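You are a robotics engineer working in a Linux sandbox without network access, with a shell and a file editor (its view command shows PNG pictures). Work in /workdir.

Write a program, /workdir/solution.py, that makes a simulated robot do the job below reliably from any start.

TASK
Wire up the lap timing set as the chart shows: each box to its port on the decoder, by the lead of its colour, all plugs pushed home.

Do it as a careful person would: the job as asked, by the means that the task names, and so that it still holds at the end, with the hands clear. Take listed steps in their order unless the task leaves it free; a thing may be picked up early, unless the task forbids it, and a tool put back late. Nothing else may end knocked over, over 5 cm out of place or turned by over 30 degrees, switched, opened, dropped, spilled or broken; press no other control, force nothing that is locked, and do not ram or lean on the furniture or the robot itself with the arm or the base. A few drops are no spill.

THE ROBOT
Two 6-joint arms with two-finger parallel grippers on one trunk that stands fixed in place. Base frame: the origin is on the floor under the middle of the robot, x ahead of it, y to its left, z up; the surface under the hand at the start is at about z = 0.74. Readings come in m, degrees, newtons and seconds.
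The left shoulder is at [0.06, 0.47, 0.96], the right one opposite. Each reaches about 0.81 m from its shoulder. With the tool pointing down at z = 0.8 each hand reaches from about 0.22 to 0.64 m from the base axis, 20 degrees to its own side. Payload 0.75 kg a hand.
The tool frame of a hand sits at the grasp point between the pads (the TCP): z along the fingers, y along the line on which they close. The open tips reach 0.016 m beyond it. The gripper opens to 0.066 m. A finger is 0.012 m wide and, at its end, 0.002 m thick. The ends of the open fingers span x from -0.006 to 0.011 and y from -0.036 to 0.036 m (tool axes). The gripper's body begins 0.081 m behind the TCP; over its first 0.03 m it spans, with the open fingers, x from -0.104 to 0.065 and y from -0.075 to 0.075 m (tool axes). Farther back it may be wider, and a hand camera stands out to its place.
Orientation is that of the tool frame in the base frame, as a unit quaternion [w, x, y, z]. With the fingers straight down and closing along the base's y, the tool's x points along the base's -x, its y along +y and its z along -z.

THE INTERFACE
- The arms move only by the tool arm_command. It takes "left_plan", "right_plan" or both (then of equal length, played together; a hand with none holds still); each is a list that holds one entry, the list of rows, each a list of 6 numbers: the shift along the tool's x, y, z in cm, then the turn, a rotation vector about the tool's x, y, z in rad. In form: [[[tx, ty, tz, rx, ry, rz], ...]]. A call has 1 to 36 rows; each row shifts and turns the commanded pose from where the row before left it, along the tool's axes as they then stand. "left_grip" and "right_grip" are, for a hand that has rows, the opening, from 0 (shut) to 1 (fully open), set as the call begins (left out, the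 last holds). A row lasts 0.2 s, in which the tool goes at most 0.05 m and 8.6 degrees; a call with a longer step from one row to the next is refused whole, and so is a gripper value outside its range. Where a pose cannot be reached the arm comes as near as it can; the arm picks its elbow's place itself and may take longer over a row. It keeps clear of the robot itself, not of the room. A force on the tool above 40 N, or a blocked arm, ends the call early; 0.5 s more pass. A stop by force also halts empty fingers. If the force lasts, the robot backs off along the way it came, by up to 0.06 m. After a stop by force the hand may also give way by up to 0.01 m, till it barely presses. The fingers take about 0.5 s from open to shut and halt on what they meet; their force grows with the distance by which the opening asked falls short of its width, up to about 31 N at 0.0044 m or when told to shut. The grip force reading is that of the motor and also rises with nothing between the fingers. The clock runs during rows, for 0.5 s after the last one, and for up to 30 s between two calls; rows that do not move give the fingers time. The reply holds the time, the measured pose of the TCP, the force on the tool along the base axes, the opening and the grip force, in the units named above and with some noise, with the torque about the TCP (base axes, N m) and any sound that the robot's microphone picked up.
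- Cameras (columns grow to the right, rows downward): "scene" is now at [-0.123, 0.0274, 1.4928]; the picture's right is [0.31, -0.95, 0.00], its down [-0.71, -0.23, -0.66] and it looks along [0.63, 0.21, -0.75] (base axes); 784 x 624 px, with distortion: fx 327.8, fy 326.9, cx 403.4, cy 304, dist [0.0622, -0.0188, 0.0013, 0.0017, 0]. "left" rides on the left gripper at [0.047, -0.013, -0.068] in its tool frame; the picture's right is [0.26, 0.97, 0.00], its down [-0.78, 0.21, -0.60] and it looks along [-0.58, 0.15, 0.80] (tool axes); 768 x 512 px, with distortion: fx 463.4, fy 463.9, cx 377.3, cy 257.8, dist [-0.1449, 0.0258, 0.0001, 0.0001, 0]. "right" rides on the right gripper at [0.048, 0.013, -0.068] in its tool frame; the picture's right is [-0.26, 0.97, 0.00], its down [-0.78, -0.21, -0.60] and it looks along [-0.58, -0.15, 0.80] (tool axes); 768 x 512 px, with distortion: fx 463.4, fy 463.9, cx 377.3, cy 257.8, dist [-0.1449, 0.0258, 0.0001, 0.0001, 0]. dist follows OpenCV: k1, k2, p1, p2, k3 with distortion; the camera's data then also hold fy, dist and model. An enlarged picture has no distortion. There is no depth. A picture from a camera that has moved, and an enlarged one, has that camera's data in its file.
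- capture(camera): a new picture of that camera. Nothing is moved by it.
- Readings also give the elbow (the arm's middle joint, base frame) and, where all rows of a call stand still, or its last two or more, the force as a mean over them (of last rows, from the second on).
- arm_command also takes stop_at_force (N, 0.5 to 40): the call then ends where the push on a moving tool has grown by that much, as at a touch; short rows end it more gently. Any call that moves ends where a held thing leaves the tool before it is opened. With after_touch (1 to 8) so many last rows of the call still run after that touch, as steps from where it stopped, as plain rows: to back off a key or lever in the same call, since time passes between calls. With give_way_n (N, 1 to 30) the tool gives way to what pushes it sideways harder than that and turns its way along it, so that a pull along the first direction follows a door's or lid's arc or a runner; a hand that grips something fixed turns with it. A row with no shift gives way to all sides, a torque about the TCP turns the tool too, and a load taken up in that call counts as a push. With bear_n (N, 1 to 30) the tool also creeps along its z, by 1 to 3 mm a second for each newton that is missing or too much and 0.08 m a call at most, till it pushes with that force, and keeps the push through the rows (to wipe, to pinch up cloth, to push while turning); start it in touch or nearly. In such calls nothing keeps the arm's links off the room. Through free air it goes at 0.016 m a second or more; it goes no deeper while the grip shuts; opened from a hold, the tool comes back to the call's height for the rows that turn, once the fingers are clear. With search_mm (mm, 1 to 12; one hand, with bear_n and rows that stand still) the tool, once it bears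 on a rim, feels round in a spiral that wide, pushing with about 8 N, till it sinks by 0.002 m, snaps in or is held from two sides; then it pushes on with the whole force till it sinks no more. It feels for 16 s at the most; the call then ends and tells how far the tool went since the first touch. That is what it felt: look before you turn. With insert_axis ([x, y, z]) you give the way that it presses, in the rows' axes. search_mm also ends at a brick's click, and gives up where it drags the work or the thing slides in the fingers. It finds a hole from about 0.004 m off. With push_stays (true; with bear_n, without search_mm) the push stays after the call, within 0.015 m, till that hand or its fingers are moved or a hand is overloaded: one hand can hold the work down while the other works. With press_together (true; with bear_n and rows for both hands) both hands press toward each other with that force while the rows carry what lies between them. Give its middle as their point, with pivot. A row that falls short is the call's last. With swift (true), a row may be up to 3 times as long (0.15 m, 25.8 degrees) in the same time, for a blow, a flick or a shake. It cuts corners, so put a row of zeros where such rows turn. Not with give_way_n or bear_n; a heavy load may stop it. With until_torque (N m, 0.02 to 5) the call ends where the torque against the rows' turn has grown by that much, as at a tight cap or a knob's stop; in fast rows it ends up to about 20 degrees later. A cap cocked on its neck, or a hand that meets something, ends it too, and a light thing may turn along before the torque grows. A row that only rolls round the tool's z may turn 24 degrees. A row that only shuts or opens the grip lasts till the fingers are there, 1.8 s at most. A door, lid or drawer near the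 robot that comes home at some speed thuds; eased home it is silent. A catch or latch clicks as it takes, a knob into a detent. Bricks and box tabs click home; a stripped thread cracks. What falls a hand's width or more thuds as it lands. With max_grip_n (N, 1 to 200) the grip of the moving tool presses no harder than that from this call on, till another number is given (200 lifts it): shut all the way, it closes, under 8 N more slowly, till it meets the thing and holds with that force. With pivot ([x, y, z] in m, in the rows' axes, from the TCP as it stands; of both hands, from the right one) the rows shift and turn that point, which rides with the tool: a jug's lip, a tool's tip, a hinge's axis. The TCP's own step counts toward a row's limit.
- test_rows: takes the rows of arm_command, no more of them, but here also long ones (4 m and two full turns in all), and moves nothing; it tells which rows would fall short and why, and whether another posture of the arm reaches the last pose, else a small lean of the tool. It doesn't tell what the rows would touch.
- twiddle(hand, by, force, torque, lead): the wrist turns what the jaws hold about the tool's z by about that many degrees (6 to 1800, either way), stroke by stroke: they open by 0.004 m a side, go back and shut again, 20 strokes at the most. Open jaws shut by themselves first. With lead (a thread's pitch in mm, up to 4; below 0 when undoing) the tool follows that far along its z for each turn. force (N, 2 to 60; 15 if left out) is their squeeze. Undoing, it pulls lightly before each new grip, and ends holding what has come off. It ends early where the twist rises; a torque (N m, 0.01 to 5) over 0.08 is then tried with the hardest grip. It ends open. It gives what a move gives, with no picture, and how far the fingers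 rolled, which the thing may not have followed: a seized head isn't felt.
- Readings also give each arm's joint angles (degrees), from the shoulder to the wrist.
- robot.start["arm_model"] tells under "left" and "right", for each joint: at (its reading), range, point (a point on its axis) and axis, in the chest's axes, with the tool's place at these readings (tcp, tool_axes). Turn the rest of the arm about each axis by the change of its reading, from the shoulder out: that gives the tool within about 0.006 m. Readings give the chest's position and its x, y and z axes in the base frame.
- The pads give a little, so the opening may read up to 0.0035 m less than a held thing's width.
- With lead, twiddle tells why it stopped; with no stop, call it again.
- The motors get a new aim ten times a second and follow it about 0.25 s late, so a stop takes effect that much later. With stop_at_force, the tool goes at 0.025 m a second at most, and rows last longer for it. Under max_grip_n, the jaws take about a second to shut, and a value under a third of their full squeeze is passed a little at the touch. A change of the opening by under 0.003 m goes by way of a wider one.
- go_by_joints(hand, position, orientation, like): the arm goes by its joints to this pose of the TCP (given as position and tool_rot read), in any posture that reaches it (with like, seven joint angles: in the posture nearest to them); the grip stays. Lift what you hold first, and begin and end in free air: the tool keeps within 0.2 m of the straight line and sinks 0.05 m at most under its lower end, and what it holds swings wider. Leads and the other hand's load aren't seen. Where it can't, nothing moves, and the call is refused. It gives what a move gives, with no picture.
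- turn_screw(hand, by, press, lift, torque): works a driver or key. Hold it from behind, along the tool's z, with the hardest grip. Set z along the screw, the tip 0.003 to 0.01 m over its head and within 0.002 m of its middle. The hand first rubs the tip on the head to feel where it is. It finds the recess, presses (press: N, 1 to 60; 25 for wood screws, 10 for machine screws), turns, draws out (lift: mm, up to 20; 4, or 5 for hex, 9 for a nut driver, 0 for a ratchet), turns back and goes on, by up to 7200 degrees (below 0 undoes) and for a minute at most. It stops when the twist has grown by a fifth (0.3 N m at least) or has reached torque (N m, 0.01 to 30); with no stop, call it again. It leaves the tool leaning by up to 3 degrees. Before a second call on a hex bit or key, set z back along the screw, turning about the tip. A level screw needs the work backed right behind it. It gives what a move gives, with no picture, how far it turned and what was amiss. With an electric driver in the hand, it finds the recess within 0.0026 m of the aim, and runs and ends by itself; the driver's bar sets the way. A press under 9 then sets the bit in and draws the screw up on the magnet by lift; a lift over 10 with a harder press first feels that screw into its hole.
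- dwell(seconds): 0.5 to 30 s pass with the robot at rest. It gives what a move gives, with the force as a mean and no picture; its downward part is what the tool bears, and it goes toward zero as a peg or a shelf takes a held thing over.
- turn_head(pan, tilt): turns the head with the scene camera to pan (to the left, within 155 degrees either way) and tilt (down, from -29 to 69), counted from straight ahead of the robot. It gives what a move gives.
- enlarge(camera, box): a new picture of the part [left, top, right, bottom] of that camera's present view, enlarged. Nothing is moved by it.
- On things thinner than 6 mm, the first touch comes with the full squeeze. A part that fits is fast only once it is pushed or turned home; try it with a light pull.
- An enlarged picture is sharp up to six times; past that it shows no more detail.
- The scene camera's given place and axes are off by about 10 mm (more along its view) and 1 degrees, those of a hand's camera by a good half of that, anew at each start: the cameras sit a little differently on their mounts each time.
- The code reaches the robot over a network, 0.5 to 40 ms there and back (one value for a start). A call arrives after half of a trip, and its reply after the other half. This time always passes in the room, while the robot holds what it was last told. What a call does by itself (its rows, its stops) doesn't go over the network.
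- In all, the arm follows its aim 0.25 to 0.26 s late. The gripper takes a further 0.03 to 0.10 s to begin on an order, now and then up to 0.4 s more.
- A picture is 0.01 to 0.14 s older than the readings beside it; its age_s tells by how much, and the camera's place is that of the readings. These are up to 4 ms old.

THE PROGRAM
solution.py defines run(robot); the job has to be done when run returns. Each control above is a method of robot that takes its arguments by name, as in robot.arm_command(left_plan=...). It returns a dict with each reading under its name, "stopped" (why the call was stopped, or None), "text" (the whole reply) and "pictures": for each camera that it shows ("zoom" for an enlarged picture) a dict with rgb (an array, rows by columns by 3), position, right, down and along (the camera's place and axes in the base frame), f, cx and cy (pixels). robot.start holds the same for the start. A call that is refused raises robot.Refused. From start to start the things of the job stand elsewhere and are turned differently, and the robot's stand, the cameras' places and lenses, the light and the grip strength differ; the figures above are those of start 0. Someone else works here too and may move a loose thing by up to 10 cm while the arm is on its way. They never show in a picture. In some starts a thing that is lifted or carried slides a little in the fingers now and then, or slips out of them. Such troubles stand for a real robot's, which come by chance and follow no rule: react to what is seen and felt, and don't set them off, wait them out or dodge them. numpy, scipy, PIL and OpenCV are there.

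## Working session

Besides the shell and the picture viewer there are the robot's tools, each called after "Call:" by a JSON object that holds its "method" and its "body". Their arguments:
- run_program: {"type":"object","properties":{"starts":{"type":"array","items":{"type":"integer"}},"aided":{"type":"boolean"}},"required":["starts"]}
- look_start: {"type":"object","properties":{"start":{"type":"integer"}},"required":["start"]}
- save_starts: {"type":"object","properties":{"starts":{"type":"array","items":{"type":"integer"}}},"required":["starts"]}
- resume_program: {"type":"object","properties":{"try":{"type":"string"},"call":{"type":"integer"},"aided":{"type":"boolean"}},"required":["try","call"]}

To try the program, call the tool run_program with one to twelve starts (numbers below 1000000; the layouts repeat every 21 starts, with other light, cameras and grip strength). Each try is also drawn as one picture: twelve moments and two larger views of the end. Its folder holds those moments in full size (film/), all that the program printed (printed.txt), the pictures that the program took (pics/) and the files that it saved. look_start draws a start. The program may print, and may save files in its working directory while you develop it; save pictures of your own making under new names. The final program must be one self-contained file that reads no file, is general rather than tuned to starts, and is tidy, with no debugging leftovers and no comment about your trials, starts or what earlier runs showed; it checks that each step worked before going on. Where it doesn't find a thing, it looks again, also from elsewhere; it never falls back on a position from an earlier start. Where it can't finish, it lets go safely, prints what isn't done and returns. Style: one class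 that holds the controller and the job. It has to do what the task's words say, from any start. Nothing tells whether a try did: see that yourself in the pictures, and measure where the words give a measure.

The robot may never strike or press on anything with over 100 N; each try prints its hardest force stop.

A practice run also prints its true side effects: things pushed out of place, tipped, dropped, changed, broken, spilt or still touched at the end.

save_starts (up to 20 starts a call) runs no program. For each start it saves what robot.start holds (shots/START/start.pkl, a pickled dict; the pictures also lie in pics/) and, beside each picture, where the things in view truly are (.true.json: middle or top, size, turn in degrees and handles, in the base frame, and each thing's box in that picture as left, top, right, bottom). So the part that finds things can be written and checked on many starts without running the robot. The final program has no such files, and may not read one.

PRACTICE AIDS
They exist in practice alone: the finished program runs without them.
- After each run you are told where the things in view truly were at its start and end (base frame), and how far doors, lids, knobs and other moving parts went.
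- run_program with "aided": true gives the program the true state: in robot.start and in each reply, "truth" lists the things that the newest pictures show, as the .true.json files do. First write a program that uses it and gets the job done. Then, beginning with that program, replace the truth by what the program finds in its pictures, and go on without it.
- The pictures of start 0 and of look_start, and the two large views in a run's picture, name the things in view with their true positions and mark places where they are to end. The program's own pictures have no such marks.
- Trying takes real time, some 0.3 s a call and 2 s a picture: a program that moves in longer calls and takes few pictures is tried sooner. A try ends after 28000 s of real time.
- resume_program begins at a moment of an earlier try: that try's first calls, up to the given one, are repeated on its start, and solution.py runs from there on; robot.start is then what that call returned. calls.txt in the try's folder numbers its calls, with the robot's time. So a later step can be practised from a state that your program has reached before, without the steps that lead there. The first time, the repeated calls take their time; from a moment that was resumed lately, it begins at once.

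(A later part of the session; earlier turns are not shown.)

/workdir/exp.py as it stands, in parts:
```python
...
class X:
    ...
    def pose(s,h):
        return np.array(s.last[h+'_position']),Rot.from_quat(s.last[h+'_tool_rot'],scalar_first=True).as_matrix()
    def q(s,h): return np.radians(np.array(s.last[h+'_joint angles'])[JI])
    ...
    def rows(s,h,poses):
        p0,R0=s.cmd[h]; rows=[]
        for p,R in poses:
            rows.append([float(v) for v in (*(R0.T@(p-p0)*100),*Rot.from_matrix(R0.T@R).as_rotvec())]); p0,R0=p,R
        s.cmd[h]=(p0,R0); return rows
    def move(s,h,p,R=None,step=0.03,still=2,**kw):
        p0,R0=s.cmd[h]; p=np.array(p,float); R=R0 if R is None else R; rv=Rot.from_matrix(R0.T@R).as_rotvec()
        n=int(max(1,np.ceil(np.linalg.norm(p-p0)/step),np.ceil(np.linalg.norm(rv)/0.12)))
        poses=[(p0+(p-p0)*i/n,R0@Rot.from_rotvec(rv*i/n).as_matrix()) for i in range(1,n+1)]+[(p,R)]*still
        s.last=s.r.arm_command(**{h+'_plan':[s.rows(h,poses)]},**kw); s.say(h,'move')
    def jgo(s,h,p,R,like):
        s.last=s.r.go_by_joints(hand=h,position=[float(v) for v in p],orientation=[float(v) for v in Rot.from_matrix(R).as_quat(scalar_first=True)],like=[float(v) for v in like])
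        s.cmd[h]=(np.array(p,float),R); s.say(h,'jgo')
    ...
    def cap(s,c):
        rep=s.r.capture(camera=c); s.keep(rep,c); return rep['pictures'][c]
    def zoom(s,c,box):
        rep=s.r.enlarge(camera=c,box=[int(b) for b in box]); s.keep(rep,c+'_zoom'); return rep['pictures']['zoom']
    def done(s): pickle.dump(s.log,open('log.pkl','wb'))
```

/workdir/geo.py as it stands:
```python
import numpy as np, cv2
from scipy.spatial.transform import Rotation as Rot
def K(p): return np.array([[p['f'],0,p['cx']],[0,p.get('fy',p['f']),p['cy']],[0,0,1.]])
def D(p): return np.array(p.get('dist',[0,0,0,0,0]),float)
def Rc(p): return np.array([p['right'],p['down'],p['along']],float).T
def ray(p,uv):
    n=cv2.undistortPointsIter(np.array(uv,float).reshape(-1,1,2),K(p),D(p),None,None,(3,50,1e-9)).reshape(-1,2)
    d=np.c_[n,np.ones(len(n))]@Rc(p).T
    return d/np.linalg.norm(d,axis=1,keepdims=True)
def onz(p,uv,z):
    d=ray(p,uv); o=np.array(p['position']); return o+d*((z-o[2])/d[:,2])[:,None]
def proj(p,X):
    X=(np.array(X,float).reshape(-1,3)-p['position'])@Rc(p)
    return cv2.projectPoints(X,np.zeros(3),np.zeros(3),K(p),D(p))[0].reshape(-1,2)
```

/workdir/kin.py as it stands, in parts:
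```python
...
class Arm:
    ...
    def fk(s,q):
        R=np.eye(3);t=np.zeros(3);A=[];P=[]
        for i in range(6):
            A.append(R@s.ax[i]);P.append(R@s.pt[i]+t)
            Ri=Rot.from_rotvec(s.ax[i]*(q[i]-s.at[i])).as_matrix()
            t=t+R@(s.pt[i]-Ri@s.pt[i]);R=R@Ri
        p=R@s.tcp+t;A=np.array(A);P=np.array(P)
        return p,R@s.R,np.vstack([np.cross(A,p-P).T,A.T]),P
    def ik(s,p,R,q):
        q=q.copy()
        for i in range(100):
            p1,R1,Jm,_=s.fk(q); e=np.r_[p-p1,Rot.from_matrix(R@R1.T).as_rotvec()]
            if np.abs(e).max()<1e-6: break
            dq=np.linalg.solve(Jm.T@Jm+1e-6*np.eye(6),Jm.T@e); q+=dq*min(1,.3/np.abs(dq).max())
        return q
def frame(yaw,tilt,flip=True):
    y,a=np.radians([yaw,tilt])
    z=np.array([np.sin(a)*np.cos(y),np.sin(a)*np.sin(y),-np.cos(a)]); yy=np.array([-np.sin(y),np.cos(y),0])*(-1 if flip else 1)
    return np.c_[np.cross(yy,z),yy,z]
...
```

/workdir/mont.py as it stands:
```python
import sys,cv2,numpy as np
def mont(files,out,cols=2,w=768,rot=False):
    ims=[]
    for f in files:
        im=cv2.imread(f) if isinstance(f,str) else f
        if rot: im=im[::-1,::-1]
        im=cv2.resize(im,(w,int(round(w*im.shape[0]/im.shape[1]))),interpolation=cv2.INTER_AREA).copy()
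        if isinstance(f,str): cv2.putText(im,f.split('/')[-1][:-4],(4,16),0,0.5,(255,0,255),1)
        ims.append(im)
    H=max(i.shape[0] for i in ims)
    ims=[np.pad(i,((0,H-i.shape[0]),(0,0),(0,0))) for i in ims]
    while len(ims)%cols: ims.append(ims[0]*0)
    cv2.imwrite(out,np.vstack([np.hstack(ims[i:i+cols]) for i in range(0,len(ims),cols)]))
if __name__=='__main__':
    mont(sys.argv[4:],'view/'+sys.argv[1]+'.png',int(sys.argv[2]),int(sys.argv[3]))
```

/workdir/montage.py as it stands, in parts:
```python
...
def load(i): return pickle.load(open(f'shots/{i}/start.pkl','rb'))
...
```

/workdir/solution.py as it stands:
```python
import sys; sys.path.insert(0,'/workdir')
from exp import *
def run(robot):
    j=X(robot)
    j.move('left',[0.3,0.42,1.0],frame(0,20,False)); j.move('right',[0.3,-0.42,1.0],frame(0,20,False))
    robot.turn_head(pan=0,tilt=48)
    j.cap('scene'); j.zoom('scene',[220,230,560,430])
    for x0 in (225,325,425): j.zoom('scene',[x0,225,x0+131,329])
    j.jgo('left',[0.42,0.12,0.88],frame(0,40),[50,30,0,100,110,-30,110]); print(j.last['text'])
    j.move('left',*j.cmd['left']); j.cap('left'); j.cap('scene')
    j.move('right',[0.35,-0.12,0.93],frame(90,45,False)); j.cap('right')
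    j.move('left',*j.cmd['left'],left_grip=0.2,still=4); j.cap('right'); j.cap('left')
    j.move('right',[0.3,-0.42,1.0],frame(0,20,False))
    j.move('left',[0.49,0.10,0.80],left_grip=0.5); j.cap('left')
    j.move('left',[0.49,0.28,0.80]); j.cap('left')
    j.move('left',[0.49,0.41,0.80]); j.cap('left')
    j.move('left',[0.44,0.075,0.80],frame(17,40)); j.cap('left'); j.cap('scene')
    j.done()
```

Call:
{"method": "run_program", "body": {"starts": [0]}}

```text
start 0: the program ran to its end; ended at 31 s after 27 calls; force stops 0; side effects: none; picture: runs/004_start0/film.png
truly, at the start (base frame, m): yellow lead middle [0.354, 0.204, 0.743]; yellow plug middle [0.48, 0.197, 0.747], turned -108.0 degrees; yellow plug middle [0.46, 0.136, 0.747], turned -108.0 degrees; red lead middle [0.273, 0.373, 0.742]; red plug middle [0.376, 0.428, 0.747], turned -78.0 degrees; red plug middle [0.389, 0.366, 0.747], turned -78.0 degrees; blue lead middle [0.282, -0.127, 0.743]; blue plug middle [0.383, -0.069, 0.746], turned -76.0 degrees; blue plug middle [0.399, -0.131, 0.746], turned -77.0 degrees; green lead middle [0.342, -0.228, 0.743]; green plug middle [0.449, -0.177, 0.747], turned -79.0 degrees; green plug middle [0.46, -0.239, 0.747], turned -80.0 degrees; white lead middle [0.344, 0.011, 0.743]; white plug middle [0.444, 0.075, 0.747], turned -73.0 degrees; white plug middle [0.462, 0.014, 0.747], turned -73.0 degrees
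truly, at the end (base frame, m): yellow lead middle [0.354, 0.204, 0.743]; yellow plug middle [0.48, 0.197, 0.747], turned -108.0 degrees; yellow plug middle [0.46, 0.136, 0.747], turned -108.0 degrees; red lead middle [0.273, 0.373, 0.742]; red plug middle [0.376, 0.428, 0.747], turned -78.0 degrees; red plug middle [0.389, 0.366, 0.747], turned -78.0 degrees; blue lead middle [0.282, -0.127, 0.743]; blue plug middle [0.383, -0.069, 0.746], turned -76.0 degrees; blue plug middle [0.399, -0.131, 0.746], turned -77.0 degrees; green lead middle [0.342, -0.228, 0.743]; green plug middle [0.449, -0.177, 0.747], turned -79.0 degrees; green plug middle [0.46, -0.239, 0.747], turned -80.0 degrees; white lead middle [0.344, 0.011, 0.743]; white plug middle [0.444, 0.075, 0.747], turned -73.0 degrees; white plug middle [0.462, 0.014, 0.747], turned -73.0 degrees; wiring chart middle [0.831, 0.016, 0.933], turned -89.0 degrees
move left [0.3  0.42 1.  ] err [ 0.3  1.8 -1.8] [-0.6  0.7  0.1] F [8.2, -3.9, 3.2] None 3.2 [ 14.9 -33.2 134.1  -5.   60.3  16.9] 0.066
move right [ 0.3  -0.42  1.  ] err [-0.2  1.2 -2. ] [ 0.6  0.4 -0.2] F [10.0, 3.9, 4.7] None 6.5 [ 15.9 -33.2 134.3  -5.5  60.1  18.1] 0.066
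jgo left [0.42 0.12 0.88] err [-2.   4.1 -5.4] [ 0.8  0.7 -0.2] F [-8.3, 12.6, 1.4] None 11.1 [ 56.4  24.3 102.5 127.7 -42.4  92.6] 0.066
time_s: 11.1
left_position: [0.418, 0.1241, 0.8746]
left_tool_rot: [-0.006, 0.942, -0.004, 0.336]
left_wrist_force: [-8.3, 12.6, 1.4]
left_wrist_torque: [-0.23, -0.05, -0.3]
left_finger_gap: 0.066
left_gripper_force: 0.0
left_joint angles: [56.4, 24.3, 0.0, 102.5, 127.7, -42.4, 92.6]
left_elbow: [0.158, 0.3221, 1.2091]
right_position: [0.2993, -0.4191, 0.9973]
right_tool_rot: [0.17, 0.003, 0.985, 0.005]
right_wrist_force: [8.8, 4.7, 2.7]
right_wrist_torque: [-0.13, 0.27, -0.04]
right_finger_gap: 0.066
right_gripper_force: 0.0
right_joint angles: [15.9, -33.3, 0.0, 134.4, -5.5, 60.0, 18.1]
right_elbow: [-0.0509, -0.5009, 1.2428]
chest position: [0.0001, -0.0001, 0.9601]
chest axes: [[1.0, 0.0, 0.0], [0.0, 1.0, 0.0], [0.0, 0.0, 1.0]]
head pan, tilt: [0.0, 47.9]
move left [0.42 0.12 0.88] err [-2.1  3.9 -5.3] [0.7 0.7 0. ] F [-7.3, 12.7, 1.4] None 12.2 [ 56.4  24.4 102.4 128.  -42.6  92.6] 0.066
move right [ 0.35 -0.12  0.93] err [ 0.4 -1.3  3.1] [ 0.3 -0.5 -0.3] F [-11.0, -7.4, 0.1] None 16.0 [ 35.6   9.7 115.3  59.7  41.5 -96.4] 0.066
move left [0.42 0.12 0.88] err [-1.6  2.5 -4.9] [0.6 0.7 0.1] F [-5.5, 8.8, 2.2] None 18.1 [ 56.4  24.5 102.1 128.  -42.6  92.6] 0.0136
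move right [ 0.3  -0.42  1.  ] err [-1.7  1.7 -5.6] [0.8 1.  0. ] F [2.0, 1.2, -8.6] None 21.9 [ 15.7 -33.1 134.8  -4.9  59.8  17.6] 0.066
move left [0.49 0.1  0.8 ] err [-3.7  3.5 -6.2] [0.8 1.  0.4] F [-10.0, 11.5, 6.1] None 23.6 [ 50.9  42.5  87.4 125.  -37.5  92.4] 0.0326
move left [0.49 0.28 0.8 ] err [ -4.9   1.1 -17.5] [1.3 1.8 0. ] F [10.1, -8.6, -9.7] None 25.9 [ 32.6  29.1 118.8  87.4 -20.4 118.6] 0.0326
move left [0.49 0.41 0.8 ] err [ -6.1  -1.3 -13.5] [ 0.4  1.8 -0.2] F [10.9, -3.9, -11.2] None 27.9 [ 11.7  23.3 130.3  34.  -13.5 155.5] 0.0326
move left [0.44  0.075 0.8  ] err [-1.8  5.5 -4.2] [0.3 0.6 0. ] F [-8.3, 15.3, 4.6] None 31.2 [ 59.   45.8  80.2 130.9 -55.1 105.6] 0.0326
```

```bash
cd /workdir; ls runs/004_start0/pics/*.png | tr '\n' ' '; cat > pk.py <<'E'
import pickle,glob,sys,cv2
from mont import mont
def L(run,n):
    f=glob.glob(f'/workdir/runs/{run:03d}_*/{n:02d}_*.pkl')[0]; r=pickle.load(open(f,'rb')); r['pic']=list(r['pictures'].values())[0]; return r
if __name__=='__main__':
    run,cols,w=map(int,sys.argv[1:4]); ims=[]
    for n in sys.argv[4:]:
        im=L(run,int(n))['pic']['rgb'][...,::-1].copy(); cv2.putText(im,n,(4,20),0,0.7,(255,0,255),2); ims.append(im)
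    mont(ims,'view/a.png',cols,w)
E
ls runs/004_start0/*.pkl | xargs -n1 basename | tr '\n' ' '; python3 pk.py 4 3 640 5 7 8 9 10 11 12 13 14
```

```text
runs/004_start0/pics/000_left.png runs/004_start0/pics/000_right.png runs/004_start0/pics/000_scene.png runs/004_start0/pics/005_scene.png runs/004_start0/pics/006_zoom.png runs/004_start0/pics/007_zoom.png runs/004_start0/pics/008_zoom.png runs/004_start0/pics/009_zoom.png runs/004_start0/pics/012_left.png runs/004_start0/pics/013_scene.png runs/004_start0/pics/015_right.png runs/004_start0/pics/018_right.png runs/004_start0/pics/019_left.png runs/004_start0/pics/023_left.png runs/004_start0/pics/025_left.png runs/004_start0/pics/027_left.png runs/004_start0/pics/030_left.png runs/004_start0/pics/031_scene.png 00_scene.pkl 01_scene_zoom.pkl 02_scene_zoom.pkl 03_scene_zoom.pkl 04_scene_zoom.pkl 05_left.pkl 06_scene.pkl 07_right.pkl 08_right.pkl 09_left.pkl 10_left.pkl 11_left.pkl 12_left.pkl 13_left.pkl 14_scene.pkl log.pkl 
```

View /workdir/view/a.png

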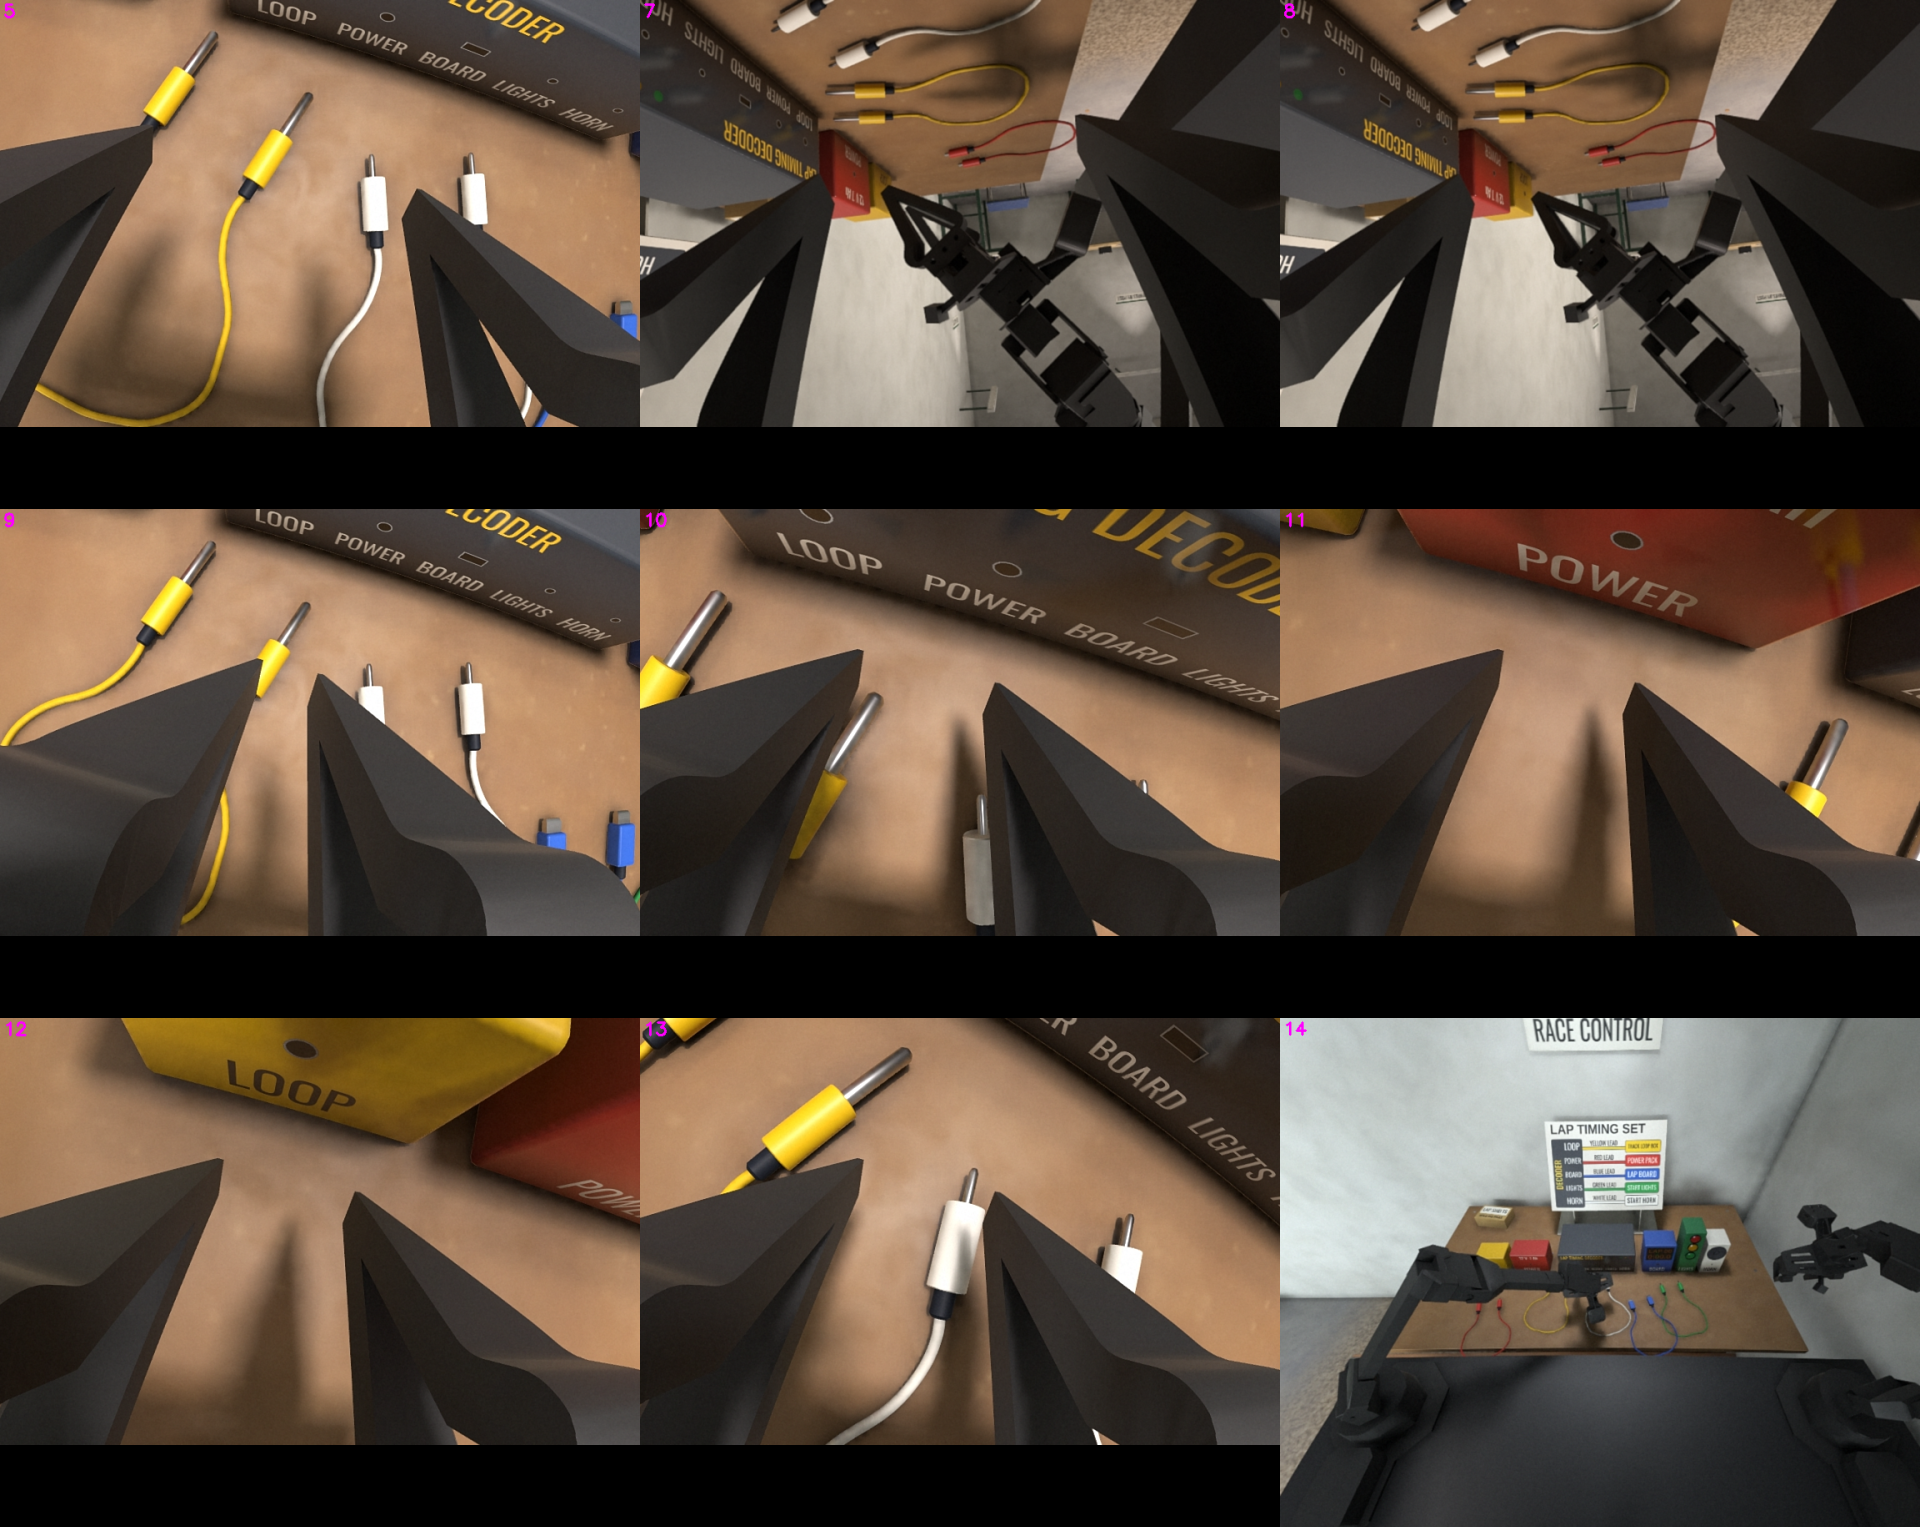

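```bash
cd /workdir
python3 - <<'E'
from geo import *; from pk import L
r=L(4,8); p=r['pic']; st=r['state']
R=Rot.from_quat(st['left_tool_rot'],scalar_first=True).as_matrix(); o=np.array(st['left_position'])
g=np.mgrid[-.13:.09:.00025,-.24:.06:.00025]
X=o+g[0][...,None]*R[:,0]+g[1][...,None]*R[:,2]+0.008*R[:,1]
uv=proj(p,X.reshape(-1,3)).reshape(*g[0].shape,2).astype(np.float32)
im=cv2.remap(p['rgb'],uv[...,0],uv[...,1],cv2.INTER_CUBIC)
im=(255*(im/255)**.5).astype(np.uint8)
for x in range(-120,90,20):
    r_=int((x/1000+.13)/.00025); cv2.line(im,(0,r_),(1200,r_),(0,255,255),1); cv2.putText(im,str(x),(0,r_),0,.5,(255,0,0))
for z in range(-240,60,20):
    c=int((z/1000+.24)/.00025); cv2.line(im,(c,0),(c,900),(0,255,255),1); cv2.putText(im,str(z),(c,15),0,.5,(255,0,0))
cv2.imwrite('view/a.png',im[...,::-1])
E
```

```text
(no output)
```

View /workdir/view/a.png

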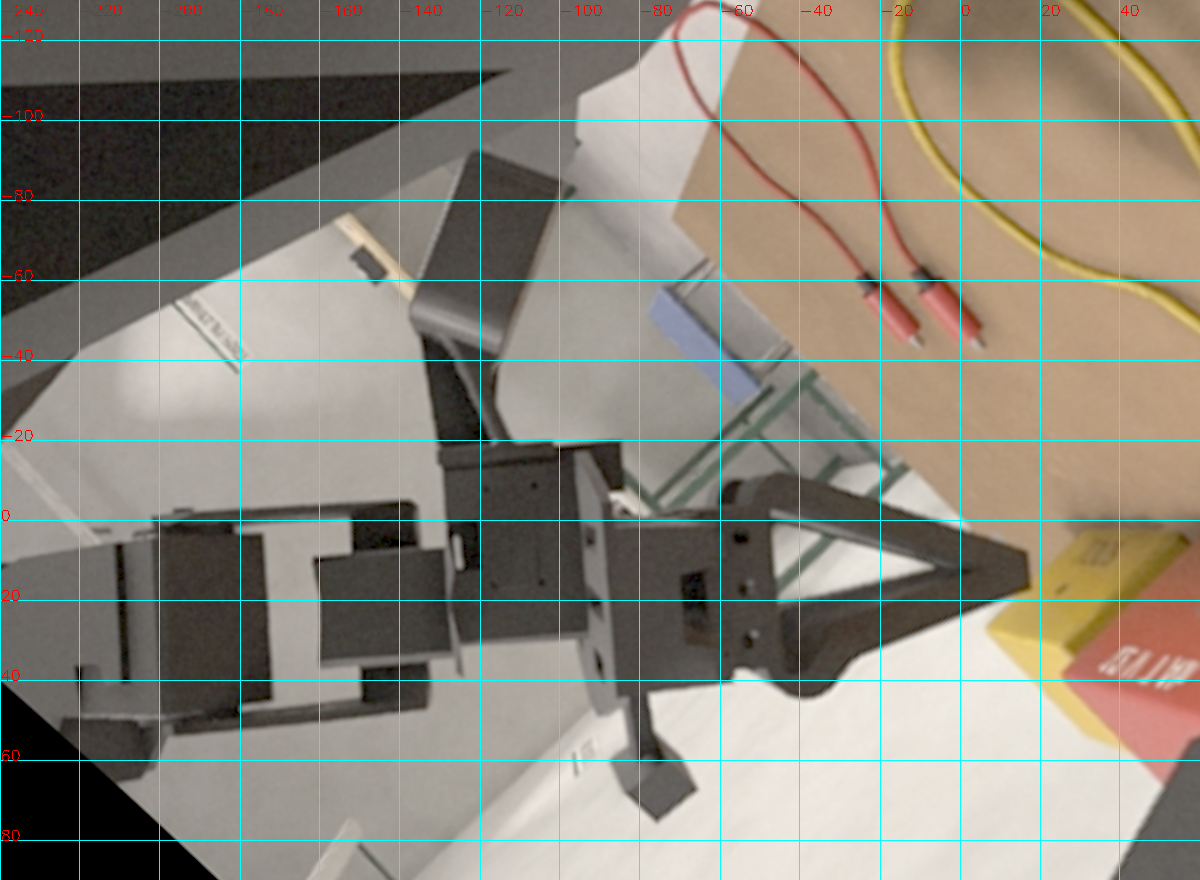

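```bash
cd /workdir
cat > solution.py <<'E'
import sys; sys.path.insert(0,'/workdir')
from exp import *
def run(robot):
    j=X(robot); j.quiet=True
    j.move('right',[0.3,-0.42,1.0],frame(0,20,False))
    h='left'; a=j.arm[h]
    j.jgo(h,[0.45,0.2,0.86],frame(0,40),[50,30,0,100,110,-30,110])
    q0=a.ik(*j.cmd[h],j.q(h))
    def jq(q,still=2,tag=''):
        p,R,_,_=a.fk(q); j.move(h,p,R,still=still)
        qm=a.ik(*j.pose(h),j.q(h))
        print(tag,'cmd',np.round(np.degrees(q-q0),2),'rd',np.round(np.degrees(j.q(h)-q0),2),'ik',np.round(np.degrees(qm-q0),2),'p',np.round((j.pose(h)[0]-a.fk(q0)[0])*1000,1),j.last['time_s'])
    for d in [-3,-2,-1.5,-1,-.5,0,.25,.5,.75,1,1.1,1.2,1.3,1.3,1.3,1.1,.9,.7,.5,.3,0,-.3,-.6,-1,-1.5]:
        jq(q0+np.radians(d))
    robot.dwell(seconds=10); jq(q0+np.radians(-1.5),tag='dwell')
    robot.dwell(seconds=30); jq(q0+np.radians(-1.5),tag='dwell')
    for rep,amp in enumerate((1.5,-1.5,1.0,-1.0)):
        jq(q0+np.radians(3*np.sign(amp)))
        n=16; poses=[a.fk(q0-np.radians(amp*(-1)**(i//2)*(1-(i//2)/(n//2))))[:2] for i in range(n)]+[a.fk(q0)[:2]]*2
        j.last=robot.arm_command(left_plan=[j.rows(h,poses)]); jq(q0,tag='dither')
    j.done()
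E
```

```text
(no output)
```

Call:
{"method": "run_program", "body": {"starts": [1]}}

```text
start 1: the program crashed; ended at 79 s after 33 calls; force stops 0; side effects: none; picture: runs/005_start1/film.png
truly, at the start (base frame, m): yellow lead middle [0.338, 0.115, 0.743]; yellow plug middle [0.434, 0.197, 0.747], turned -64.0 degrees; yellow plug middle [0.462, 0.139, 0.747], turned -64.0 degrees; red lead middle [0.341, 0.308, 0.743]; red plug middle [0.439, 0.372, 0.747], turned -73.0 degrees; red plug middle [0.457, 0.311, 0.747], turned -73.0 degrees; blue lead middle [0.347, -0.282, 0.743]; blue plug middle [0.448, -0.236, 0.746], turned -72.0 degrees; blue plug middle [0.467, -0.297, 0.746], turned -72.0 degrees; green lead middle [0.254, -0.375, 0.74]; green plug middle [0.37, -0.359, 0.747], turned -97.0 degrees; green plug middle [0.363, -0.42, 0.747], turned -97.0 degrees; white lead middle [0.342, -0.128, 0.743]; white plug middle [0.449, -0.078, 0.747], turned -81.0 degrees; white plug middle [0.46, -0.141, 0.747], turned -81.0 degrees
truly, at the end (base frame, m): yellow lead middle [0.338, 0.115, 0.743]; yellow plug middle [0.434, 0.197, 0.747], turned -64.0 degrees; yellow plug middle [0.462, 0.139, 0.747], turned -64.0 degrees; red lead middle [0.341, 0.308, 0.743]; red plug middle [0.439, 0.372, 0.747], turned -73.0 degrees; red plug middle [0.457, 0.311, 0.747], turned -73.0 degrees; blue lead middle [0.347, -0.282, 0.743]; blue plug middle [0.448, -0.236, 0.746], turned -72.0 degrees; blue plug middle [0.467, -0.297, 0.746], turned -72.0 degrees; green lead middle [0.254, -0.375, 0.74]; green plug middle [0.37, -0.359, 0.747], turned -97.0 degrees; green plug middle [0.363, -0.42, 0.747], turned -97.0 degrees; white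 lead middle [0.342, -0.128, 0.743]; white plug middle [0.449, -0.078, 0.747], turned -81.0 degrees; white plug middle [0.46, -0.141, 0.747], turned -81.0 degrees
51 1.8  0.67 1.4  1.99] p [-16.8  -1.7 -22.5] 23.1
 cmd [1.1 1.1 1.1 1.1 1.1 1.1] rd [1.18 1.56 1.78 0.98 1.14 1.43] ik [1.19 1.55 1.79 0.91 1.15 1.51] p [-17.3  -1.1 -23. ] 24.2
 cmd [0.9 0.9 0.9 0.9 0.9 0.9] rd [1.08 1.56 1.68 1.18 1.14 0.93] ik [1.14 1.58 1.64 1.32 1.   0.78] p [-17.   -0.8 -22.9] 25.4
 cmd [0.7 0.7 0.7 0.7 0.7 0.7] rd [0.88 1.56 1.58 1.08 1.04 0.63] ik [0.87 1.6  1.6  0.91 1.05 0.76] p [-15.    0.5 -22.4] 26.5
 cmd [0.5 0.5 0.5 0.5 0.5 0.5] rd [0.58 1.56 1.18 0.18 0.74 1.13] ik [ 0.6   1.56  1.32 -0.05  0.88  1.45] p [-11.    1.2 -19.6] 27.6
 cmd [0.3 0.3 0.3 0.3 0.3 0.3] rd [0.58 1.56 0.98 0.38 0.34 0.33] ik [0.57 1.49 1.1  0.18 0.43 0.62] p [ -9.9   1.9 -18. ] 28.7
 cmd [0. 0. 0. 0. 0. 0.] rd [ 0.08  1.56  0.78  0.28  0.34 -0.37] ik [ 0.04  1.49  0.75  0.44  0.33 -0.5 ] p [ -6.2   4.2 -16.5] 29.9
 cmd [-0.3 -0.3 -0.3 -0.3 -0.3 -0.3] rd [-0.02  1.46  0.38 -0.12 -0.36 -0.27] ik [-0.02  1.52  0.31  0.16 -0.39 -0.42] p [ -3.4   5.  -14. ] 31.0
 cmd [-0.6 -0.6 -0.6 -0.6 -0.6 -0.6] rd [-0.42  1.46  0.38 -0.42 -0.36 -0.37] ik [-0.4   1.46  0.32 -0.48 -0.4  -0.38] p [ -0.7   7.4 -12.8] 32.1
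 cmd [-1. -1. -1. -1. -1. -1.] rd [-0.82  1.06  0.08 -1.02 -0.46 -0.77] ik [-0.81  0.99  0.11 -1.19 -0.37 -0.58] p [ 3.8  8.3 -7.1] 33.2
 cmd [-1.5 -1.5 -1.5 -1.5 -1.5 -1.5] rd [-1.32  0.86 -1.02 -0.82 -1.46 -1.97] ik [-1.3   0.82 -1.09 -0.65 -1.43 -2.19] p [11.1 10.   0.3] 34.3
dwell cmd [-1.5 -1.5 -1.5 -1.5 -1.5 -1.5] rd [-1.32  0.56 -1.12 -1.62 -1.46 -1.37] ik [-1.36  0.51 -1.1  -1.76 -1.45 -1.25] p [13.4  9.8  4.3] 46.0
dwell cmd [-1.5 -1.5 -1.5 -1.5 -1.5 -1.5] rd [-1.42 -0.04 -1.12 -1.62 -1.56 -1.27] ik [-1.42 -0.03 -1.13 -1.68 -1.46 -1.3 ] p [14.3  9.5  8.8] 77.6
 cmd [3. 3. 3. 3. 3. 3.] rd [2.98 3.46 2.78 2.68 2.84 3.43] ik [2.99 3.45 2.76 2.78 2.85 3.34] p [-36.7  -9.7 -44.9] 79.1
Traceback (most recent call last):
  File "solution.py", line 20, in run
    j.last=robot.arm_command(left_plan=[j.rows(h,poses)]); jq(q0,tag='dither')
           ~~~~~~~~~~~~~~~~~^^^^^^^^^^^^^^^^^^^^^^^^^^^^^
Refused: row 1 steps farther than a row can; nothing moved
```

```bash
cd /workdir; head -13 runs/005_start1/printed.txt | sed 's/rd \[[^]]*\]//'
```

```text
 cmd [-3. -3. -3. -3. -3. -3.]  ik [-3.18 -0.83 -2.18 -2.63 -2.37 -3.24] p [29.1 19.9 22.8] 7.1
 cmd [-2. -2. -2. -2. -2. -2.]  ik [-2.15 -0.81 -2.09 -1.56 -2.34 -2.47] p [22.6 12.9 20.7] 8.2
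 cmd [-1.5 -1.5 -1.5 -1.5 -1.5 -1.5]  ik [-1.68 -0.83 -1.19 -1.85 -1.69 -1.25] p [16.9 11.  16. ] 9.3
 cmd [-1. -1. -1. -1. -1. -1.]  ik [-1.21 -0.81 -0.66 -1.14 -0.97 -0.84] p [11.3  7.6 11.8] 10.4
 cmd [-0.5 -0.5 -0.5 -0.5 -0.5 -0.5]  ik [-0.68 -0.37 -0.25 -1.19 -0.51  0.02] p [6.5 4.6 5.9] 11.6
 cmd [0. 0. 0. 0. 0. 0.]  ik [-0.19  0.18  0.07 -0.04 -0.26  0.06] p [ 0.5  2.7 -1.7] 12.7
 cmd [0.25 0.25 0.25 0.25 0.25 0.25]  ik [-0.08  0.4   0.25  0.5   0.26 -0.01] p [-2.   1.4 -5.2] 13.8
 cmd [0.5 0.5 0.5 0.5 0.5 0.5]  ik [ 0.44  0.66  0.77 -0.36  0.31  1.48] p [-5.9  0.3 -9.1] 15.0
 cmd [0.75 0.75 0.75 0.75 0.75 0.75]  ik [0.54 1.05 0.87 0.81 0.68 0.56] p [ -9.1  -0.4 -14.1] 16.2
 cmd [1. 1. 1. 1. 1. 1.]  ik [0.96 1.19 1.13 0.78 0.65 1.46] p [-12.4  -1.6 -16.5] 17.3
 cmd [1.1 1.1 1.1 1.1 1.1 1.1]  ik [0.95 1.19 1.31 1.11 1.22 1.03] p [-13.8  -2.6 -17.9] 18.4
 cmd [1.2 1.2 1.2 1.2 1.2 1.2]  ik [0.95 1.19 1.58 0.7  1.31 1.62] p [-14.5  -1.7 -18.9] 19.5
 cmd [1.3 1.3 1.3 1.3 1.3 1.3]  ik [1.09 1.47 1.68 0.14 1.41 2.38] p [-15.3  -2.2 -21.1] 20.7
```

```bash
cd /workdir
cat > solution.py <<'E'
import sys; sys.path.insert(0,'/workdir')
from exp import *
from geo import proj
def run(robot):
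    j=X(robot); j.quiet=True
    j.move('left',[0.3,0.42,1.0],frame(0,20,False)); j.move('right',[0.3,-0.42,1.0],frame(0,20,False))
    robot.turn_head(pan=0,tilt=48)
    j.zoom('scene',[220,230,560,430])
    for x0 in (225,325,425): j.zoom('scene',[x0,225,x0+131,329])
    for h,sg,ys in(('left',1,[.413,.279,.15,.10,.05]),('right',-1,[-.352,-.268,-.164,-.05,0])):
        j.move(h,[0.42,ys[0],0.86],frame(0,45,False))
        for y in ys:
            j.move(h,[0.46,y,0.815],frame(0,45,False)); p=j.cap(h)
            u,v=proj(p,[.527,y,.767])[0]; v=max(v,112); j.zoom(h,[u-165,v-110,u+165,v+110])
        for x,y,z,yaw in[(.36,.05,.88,0),(.36,.15,.88,-15),(.36,.25,.88,0),(.36,.35,.88,-15)]:
            j.move(h,[x,y*sg,z],frame(yaw*sg,35,False)); j.cap(h)
        j.jgo(h,[0.45,0.2*sg,0.88],frame(0,40),[50,30,0,100,110,-30,110])
        for x,y,z,yaw,t in[(.45,.2,.88,0,40),(.47,.40,.84,0,40),(.47,.40,.80,15,40),(.47,.28,.80,0,40),(.47,.28,.83,25,40),(.47,.15,.80,0,40),(.47,.15,.83,30,40),(.47,.05,.80,0,40),(.47,.0,.80,0,40),(.47,.02,.83,-30,40),(.46,.1,.86,0,48),(.48,.16,.80,0,32)]:
            j.move(h,[x,y*sg,z],frame(yaw*sg,t)); j.cap(h)
        j.move(h,[0.35,0.35*sg,0.98],frame(15*sg,40))
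    j.done()
E
```

```text
(no output)
```

Call:
{"method": "run_program", "body": {"starts": [0]}}

```text
start 0: the program ran to its end; ended at 99 s after 107 calls; force stops 0; side effects: none; picture: runs/006_start0/film.png
truly, at the start (base frame, m): yellow lead middle [0.354, 0.204, 0.743]; yellow plug middle [0.48, 0.197, 0.747], turned -108.0 degrees; yellow plug middle [0.46, 0.136, 0.747], turned -108.0 degrees; red lead middle [0.273, 0.373, 0.742]; red plug middle [0.376, 0.428, 0.747], turned -78.0 degrees; red plug middle [0.389, 0.366, 0.747], turned -78.0 degrees; blue lead middle [0.282, -0.127, 0.743]; blue plug middle [0.383, -0.069, 0.746], turned -76.0 degrees; blue plug middle [0.399, -0.131, 0.746], turned -77.0 degrees; green lead middle [0.342, -0.228, 0.743]; green plug middle [0.449, -0.177, 0.747], turned -79.0 degrees; green plug middle [0.46, -0.239, 0.747], turned -80.0 degrees; white lead middle [0.344, 0.011, 0.743]; white plug middle [0.444, 0.075, 0.747], turned -73.0 degrees; white plug middle [0.462, 0.014, 0.747], turned -73.0 degrees
truly, at the end (base frame, m): yellow lead middle [0.354, 0.204, 0.743]; yellow plug middle [0.48, 0.197, 0.747], turned -108.0 degrees; yellow plug middle [0.46, 0.136, 0.747], turned -108.0 degrees; red lead middle [0.273, 0.373, 0.742]; red plug middle [0.376, 0.428, 0.747], turned -78.0 degrees; red plug middle [0.389, 0.366, 0.747], turned -78.0 degrees; blue lead middle [0.282, -0.127, 0.743]; blue plug middle [0.383, -0.069, 0.746], turned -76.0 degrees; blue plug middle [0.399, -0.131, 0.746], turned -77.0 degrees; green lead middle [0.342, -0.228, 0.743]; green plug middle [0.449, -0.177, 0.747], turned -79.0 degrees; green plug middle [0.46, -0.239, 0.747], turned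 -80.0 degrees; white lead middle [0.344, 0.011, 0.743]; white plug middle [0.444, 0.075, 0.747], turned -73.0 degrees; white plug middle [0.462, 0.014, 0.747], turned -73.0 degrees
```

```bash
cd /workdir; python3 pk.py 6 4 480 5 7 9 11 13 31 33 35 37 39 14 40
```

```text
(no output)
```

View /workdir/view/a.png

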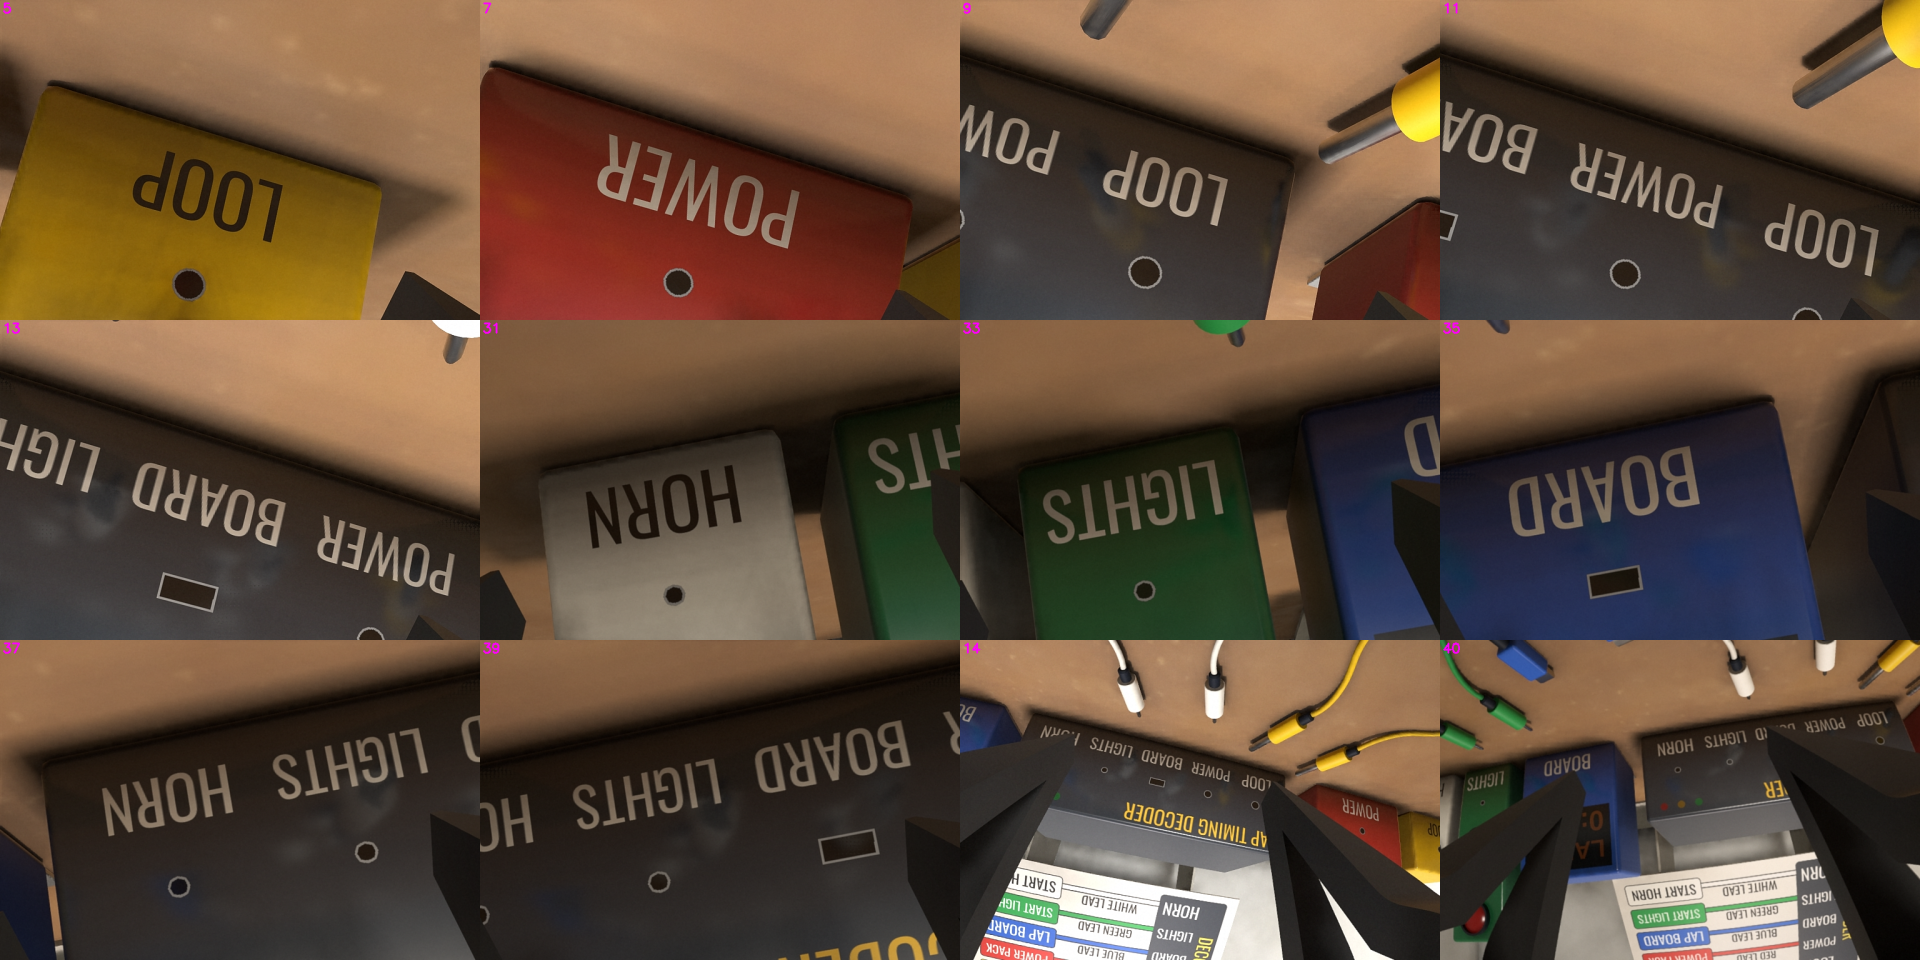

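```bash
cd /workdir; cat > ba1.py <<'E'
from geo import *; from pk import L
import pickle
np.set_printoptions(precision=3,suppress=True,linewidth=200)
def cam(p,x):
    q=dict(p); R=Rot.from_rotvec(x[:3]).as_matrix()
    for k in('right','down','along'): q[k]=R@p[k]
    q['position']=p['position']+x[3:]; return q
RES=.00025; U0,U1,V0,V1=-.48,.41,.735,.835; XF=.527
def fproj(p,X):
    c=(X-p['position'])@Rc(p); z=np.maximum(c[...,2],1e-3); x,y=c[...,0]/z,c[...,1]/z; k=D(p); r2=x*x+y*y; g=1+k[0]*r2+k[1]*r2*r2
    uv=np.stack([p['f']*(x*g+2*k[2]*x*y+k[3]*(r2+2*x*x))+p['cx'],p.get('fy',p['f'])*(y*g+k[2]*(r2+2*y*y)+2*k[3]*x*y)+p['cy']],-1)
    uv[(r2>2.2)|(c[...,2]<1e-3)]=-1e4; return uv
def world(c,r): return np.stack([np.full(np.shape(c),XF),-(U0+np.asarray(c)*RES),V1-np.asarray(r)*RES],-1)
def rect(p,box=None):
    c0,r0,c1,r1=box or (0,0,int((U1-U0)/RES),int((V1-V0)/RES))
    c,r=np.meshgrid(np.arange(c0,c1),np.arange(r0,r1)); uv=fproj(p,world(c,r)).astype(np.float32)
    H,W=p['rgb'].shape[:2]
    return cv2.remap(p['rgb'],uv[...,0],uv[...,1],cv2.INTER_CUBIC),(uv[...,0]>1)&(uv[...,0]<W-2)&(uv[...,1]>1)&(uv[...,1]<H-2)
if __name__=='__main__':
    x=np.array([0.0123,0.0053,0.0088,0.0094,-0.0095,-0.0059]); M=None
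    for n in (1,3,2):
        im,ok=rect(cam(L(6,n)['pic'],x)); M=im if M is None else np.where(ok[...,None],im,M)
    cv2.imwrite('mosaic0.png',M[...,::-1]); cv2.imwrite('view/a.png',np.vstack([M[:,:1780],M[:,1780:3560]])[...,::-1])
E
python3 ba1.py
```

```text
Traceback (most recent call last):
  File "/workdir/ba1.py", line 23, in <module>
    cv2.imwrite('mosaic0.png',M[...,::-1]); cv2.imwrite('view/a.png',np.vstack([M[:,:1780],M[:,1780:3560]])[...,::-1])
                                                                     ~~~~~~~~~^^^^^^^^^^^^^^^^^^^^^^^^^^^^^
ValueError: all the input array dimensions except for the concatenation axis must match exactly, but along dimension 1, the array at index 0 has size 1780 and the array at index 1 has size 1779
```

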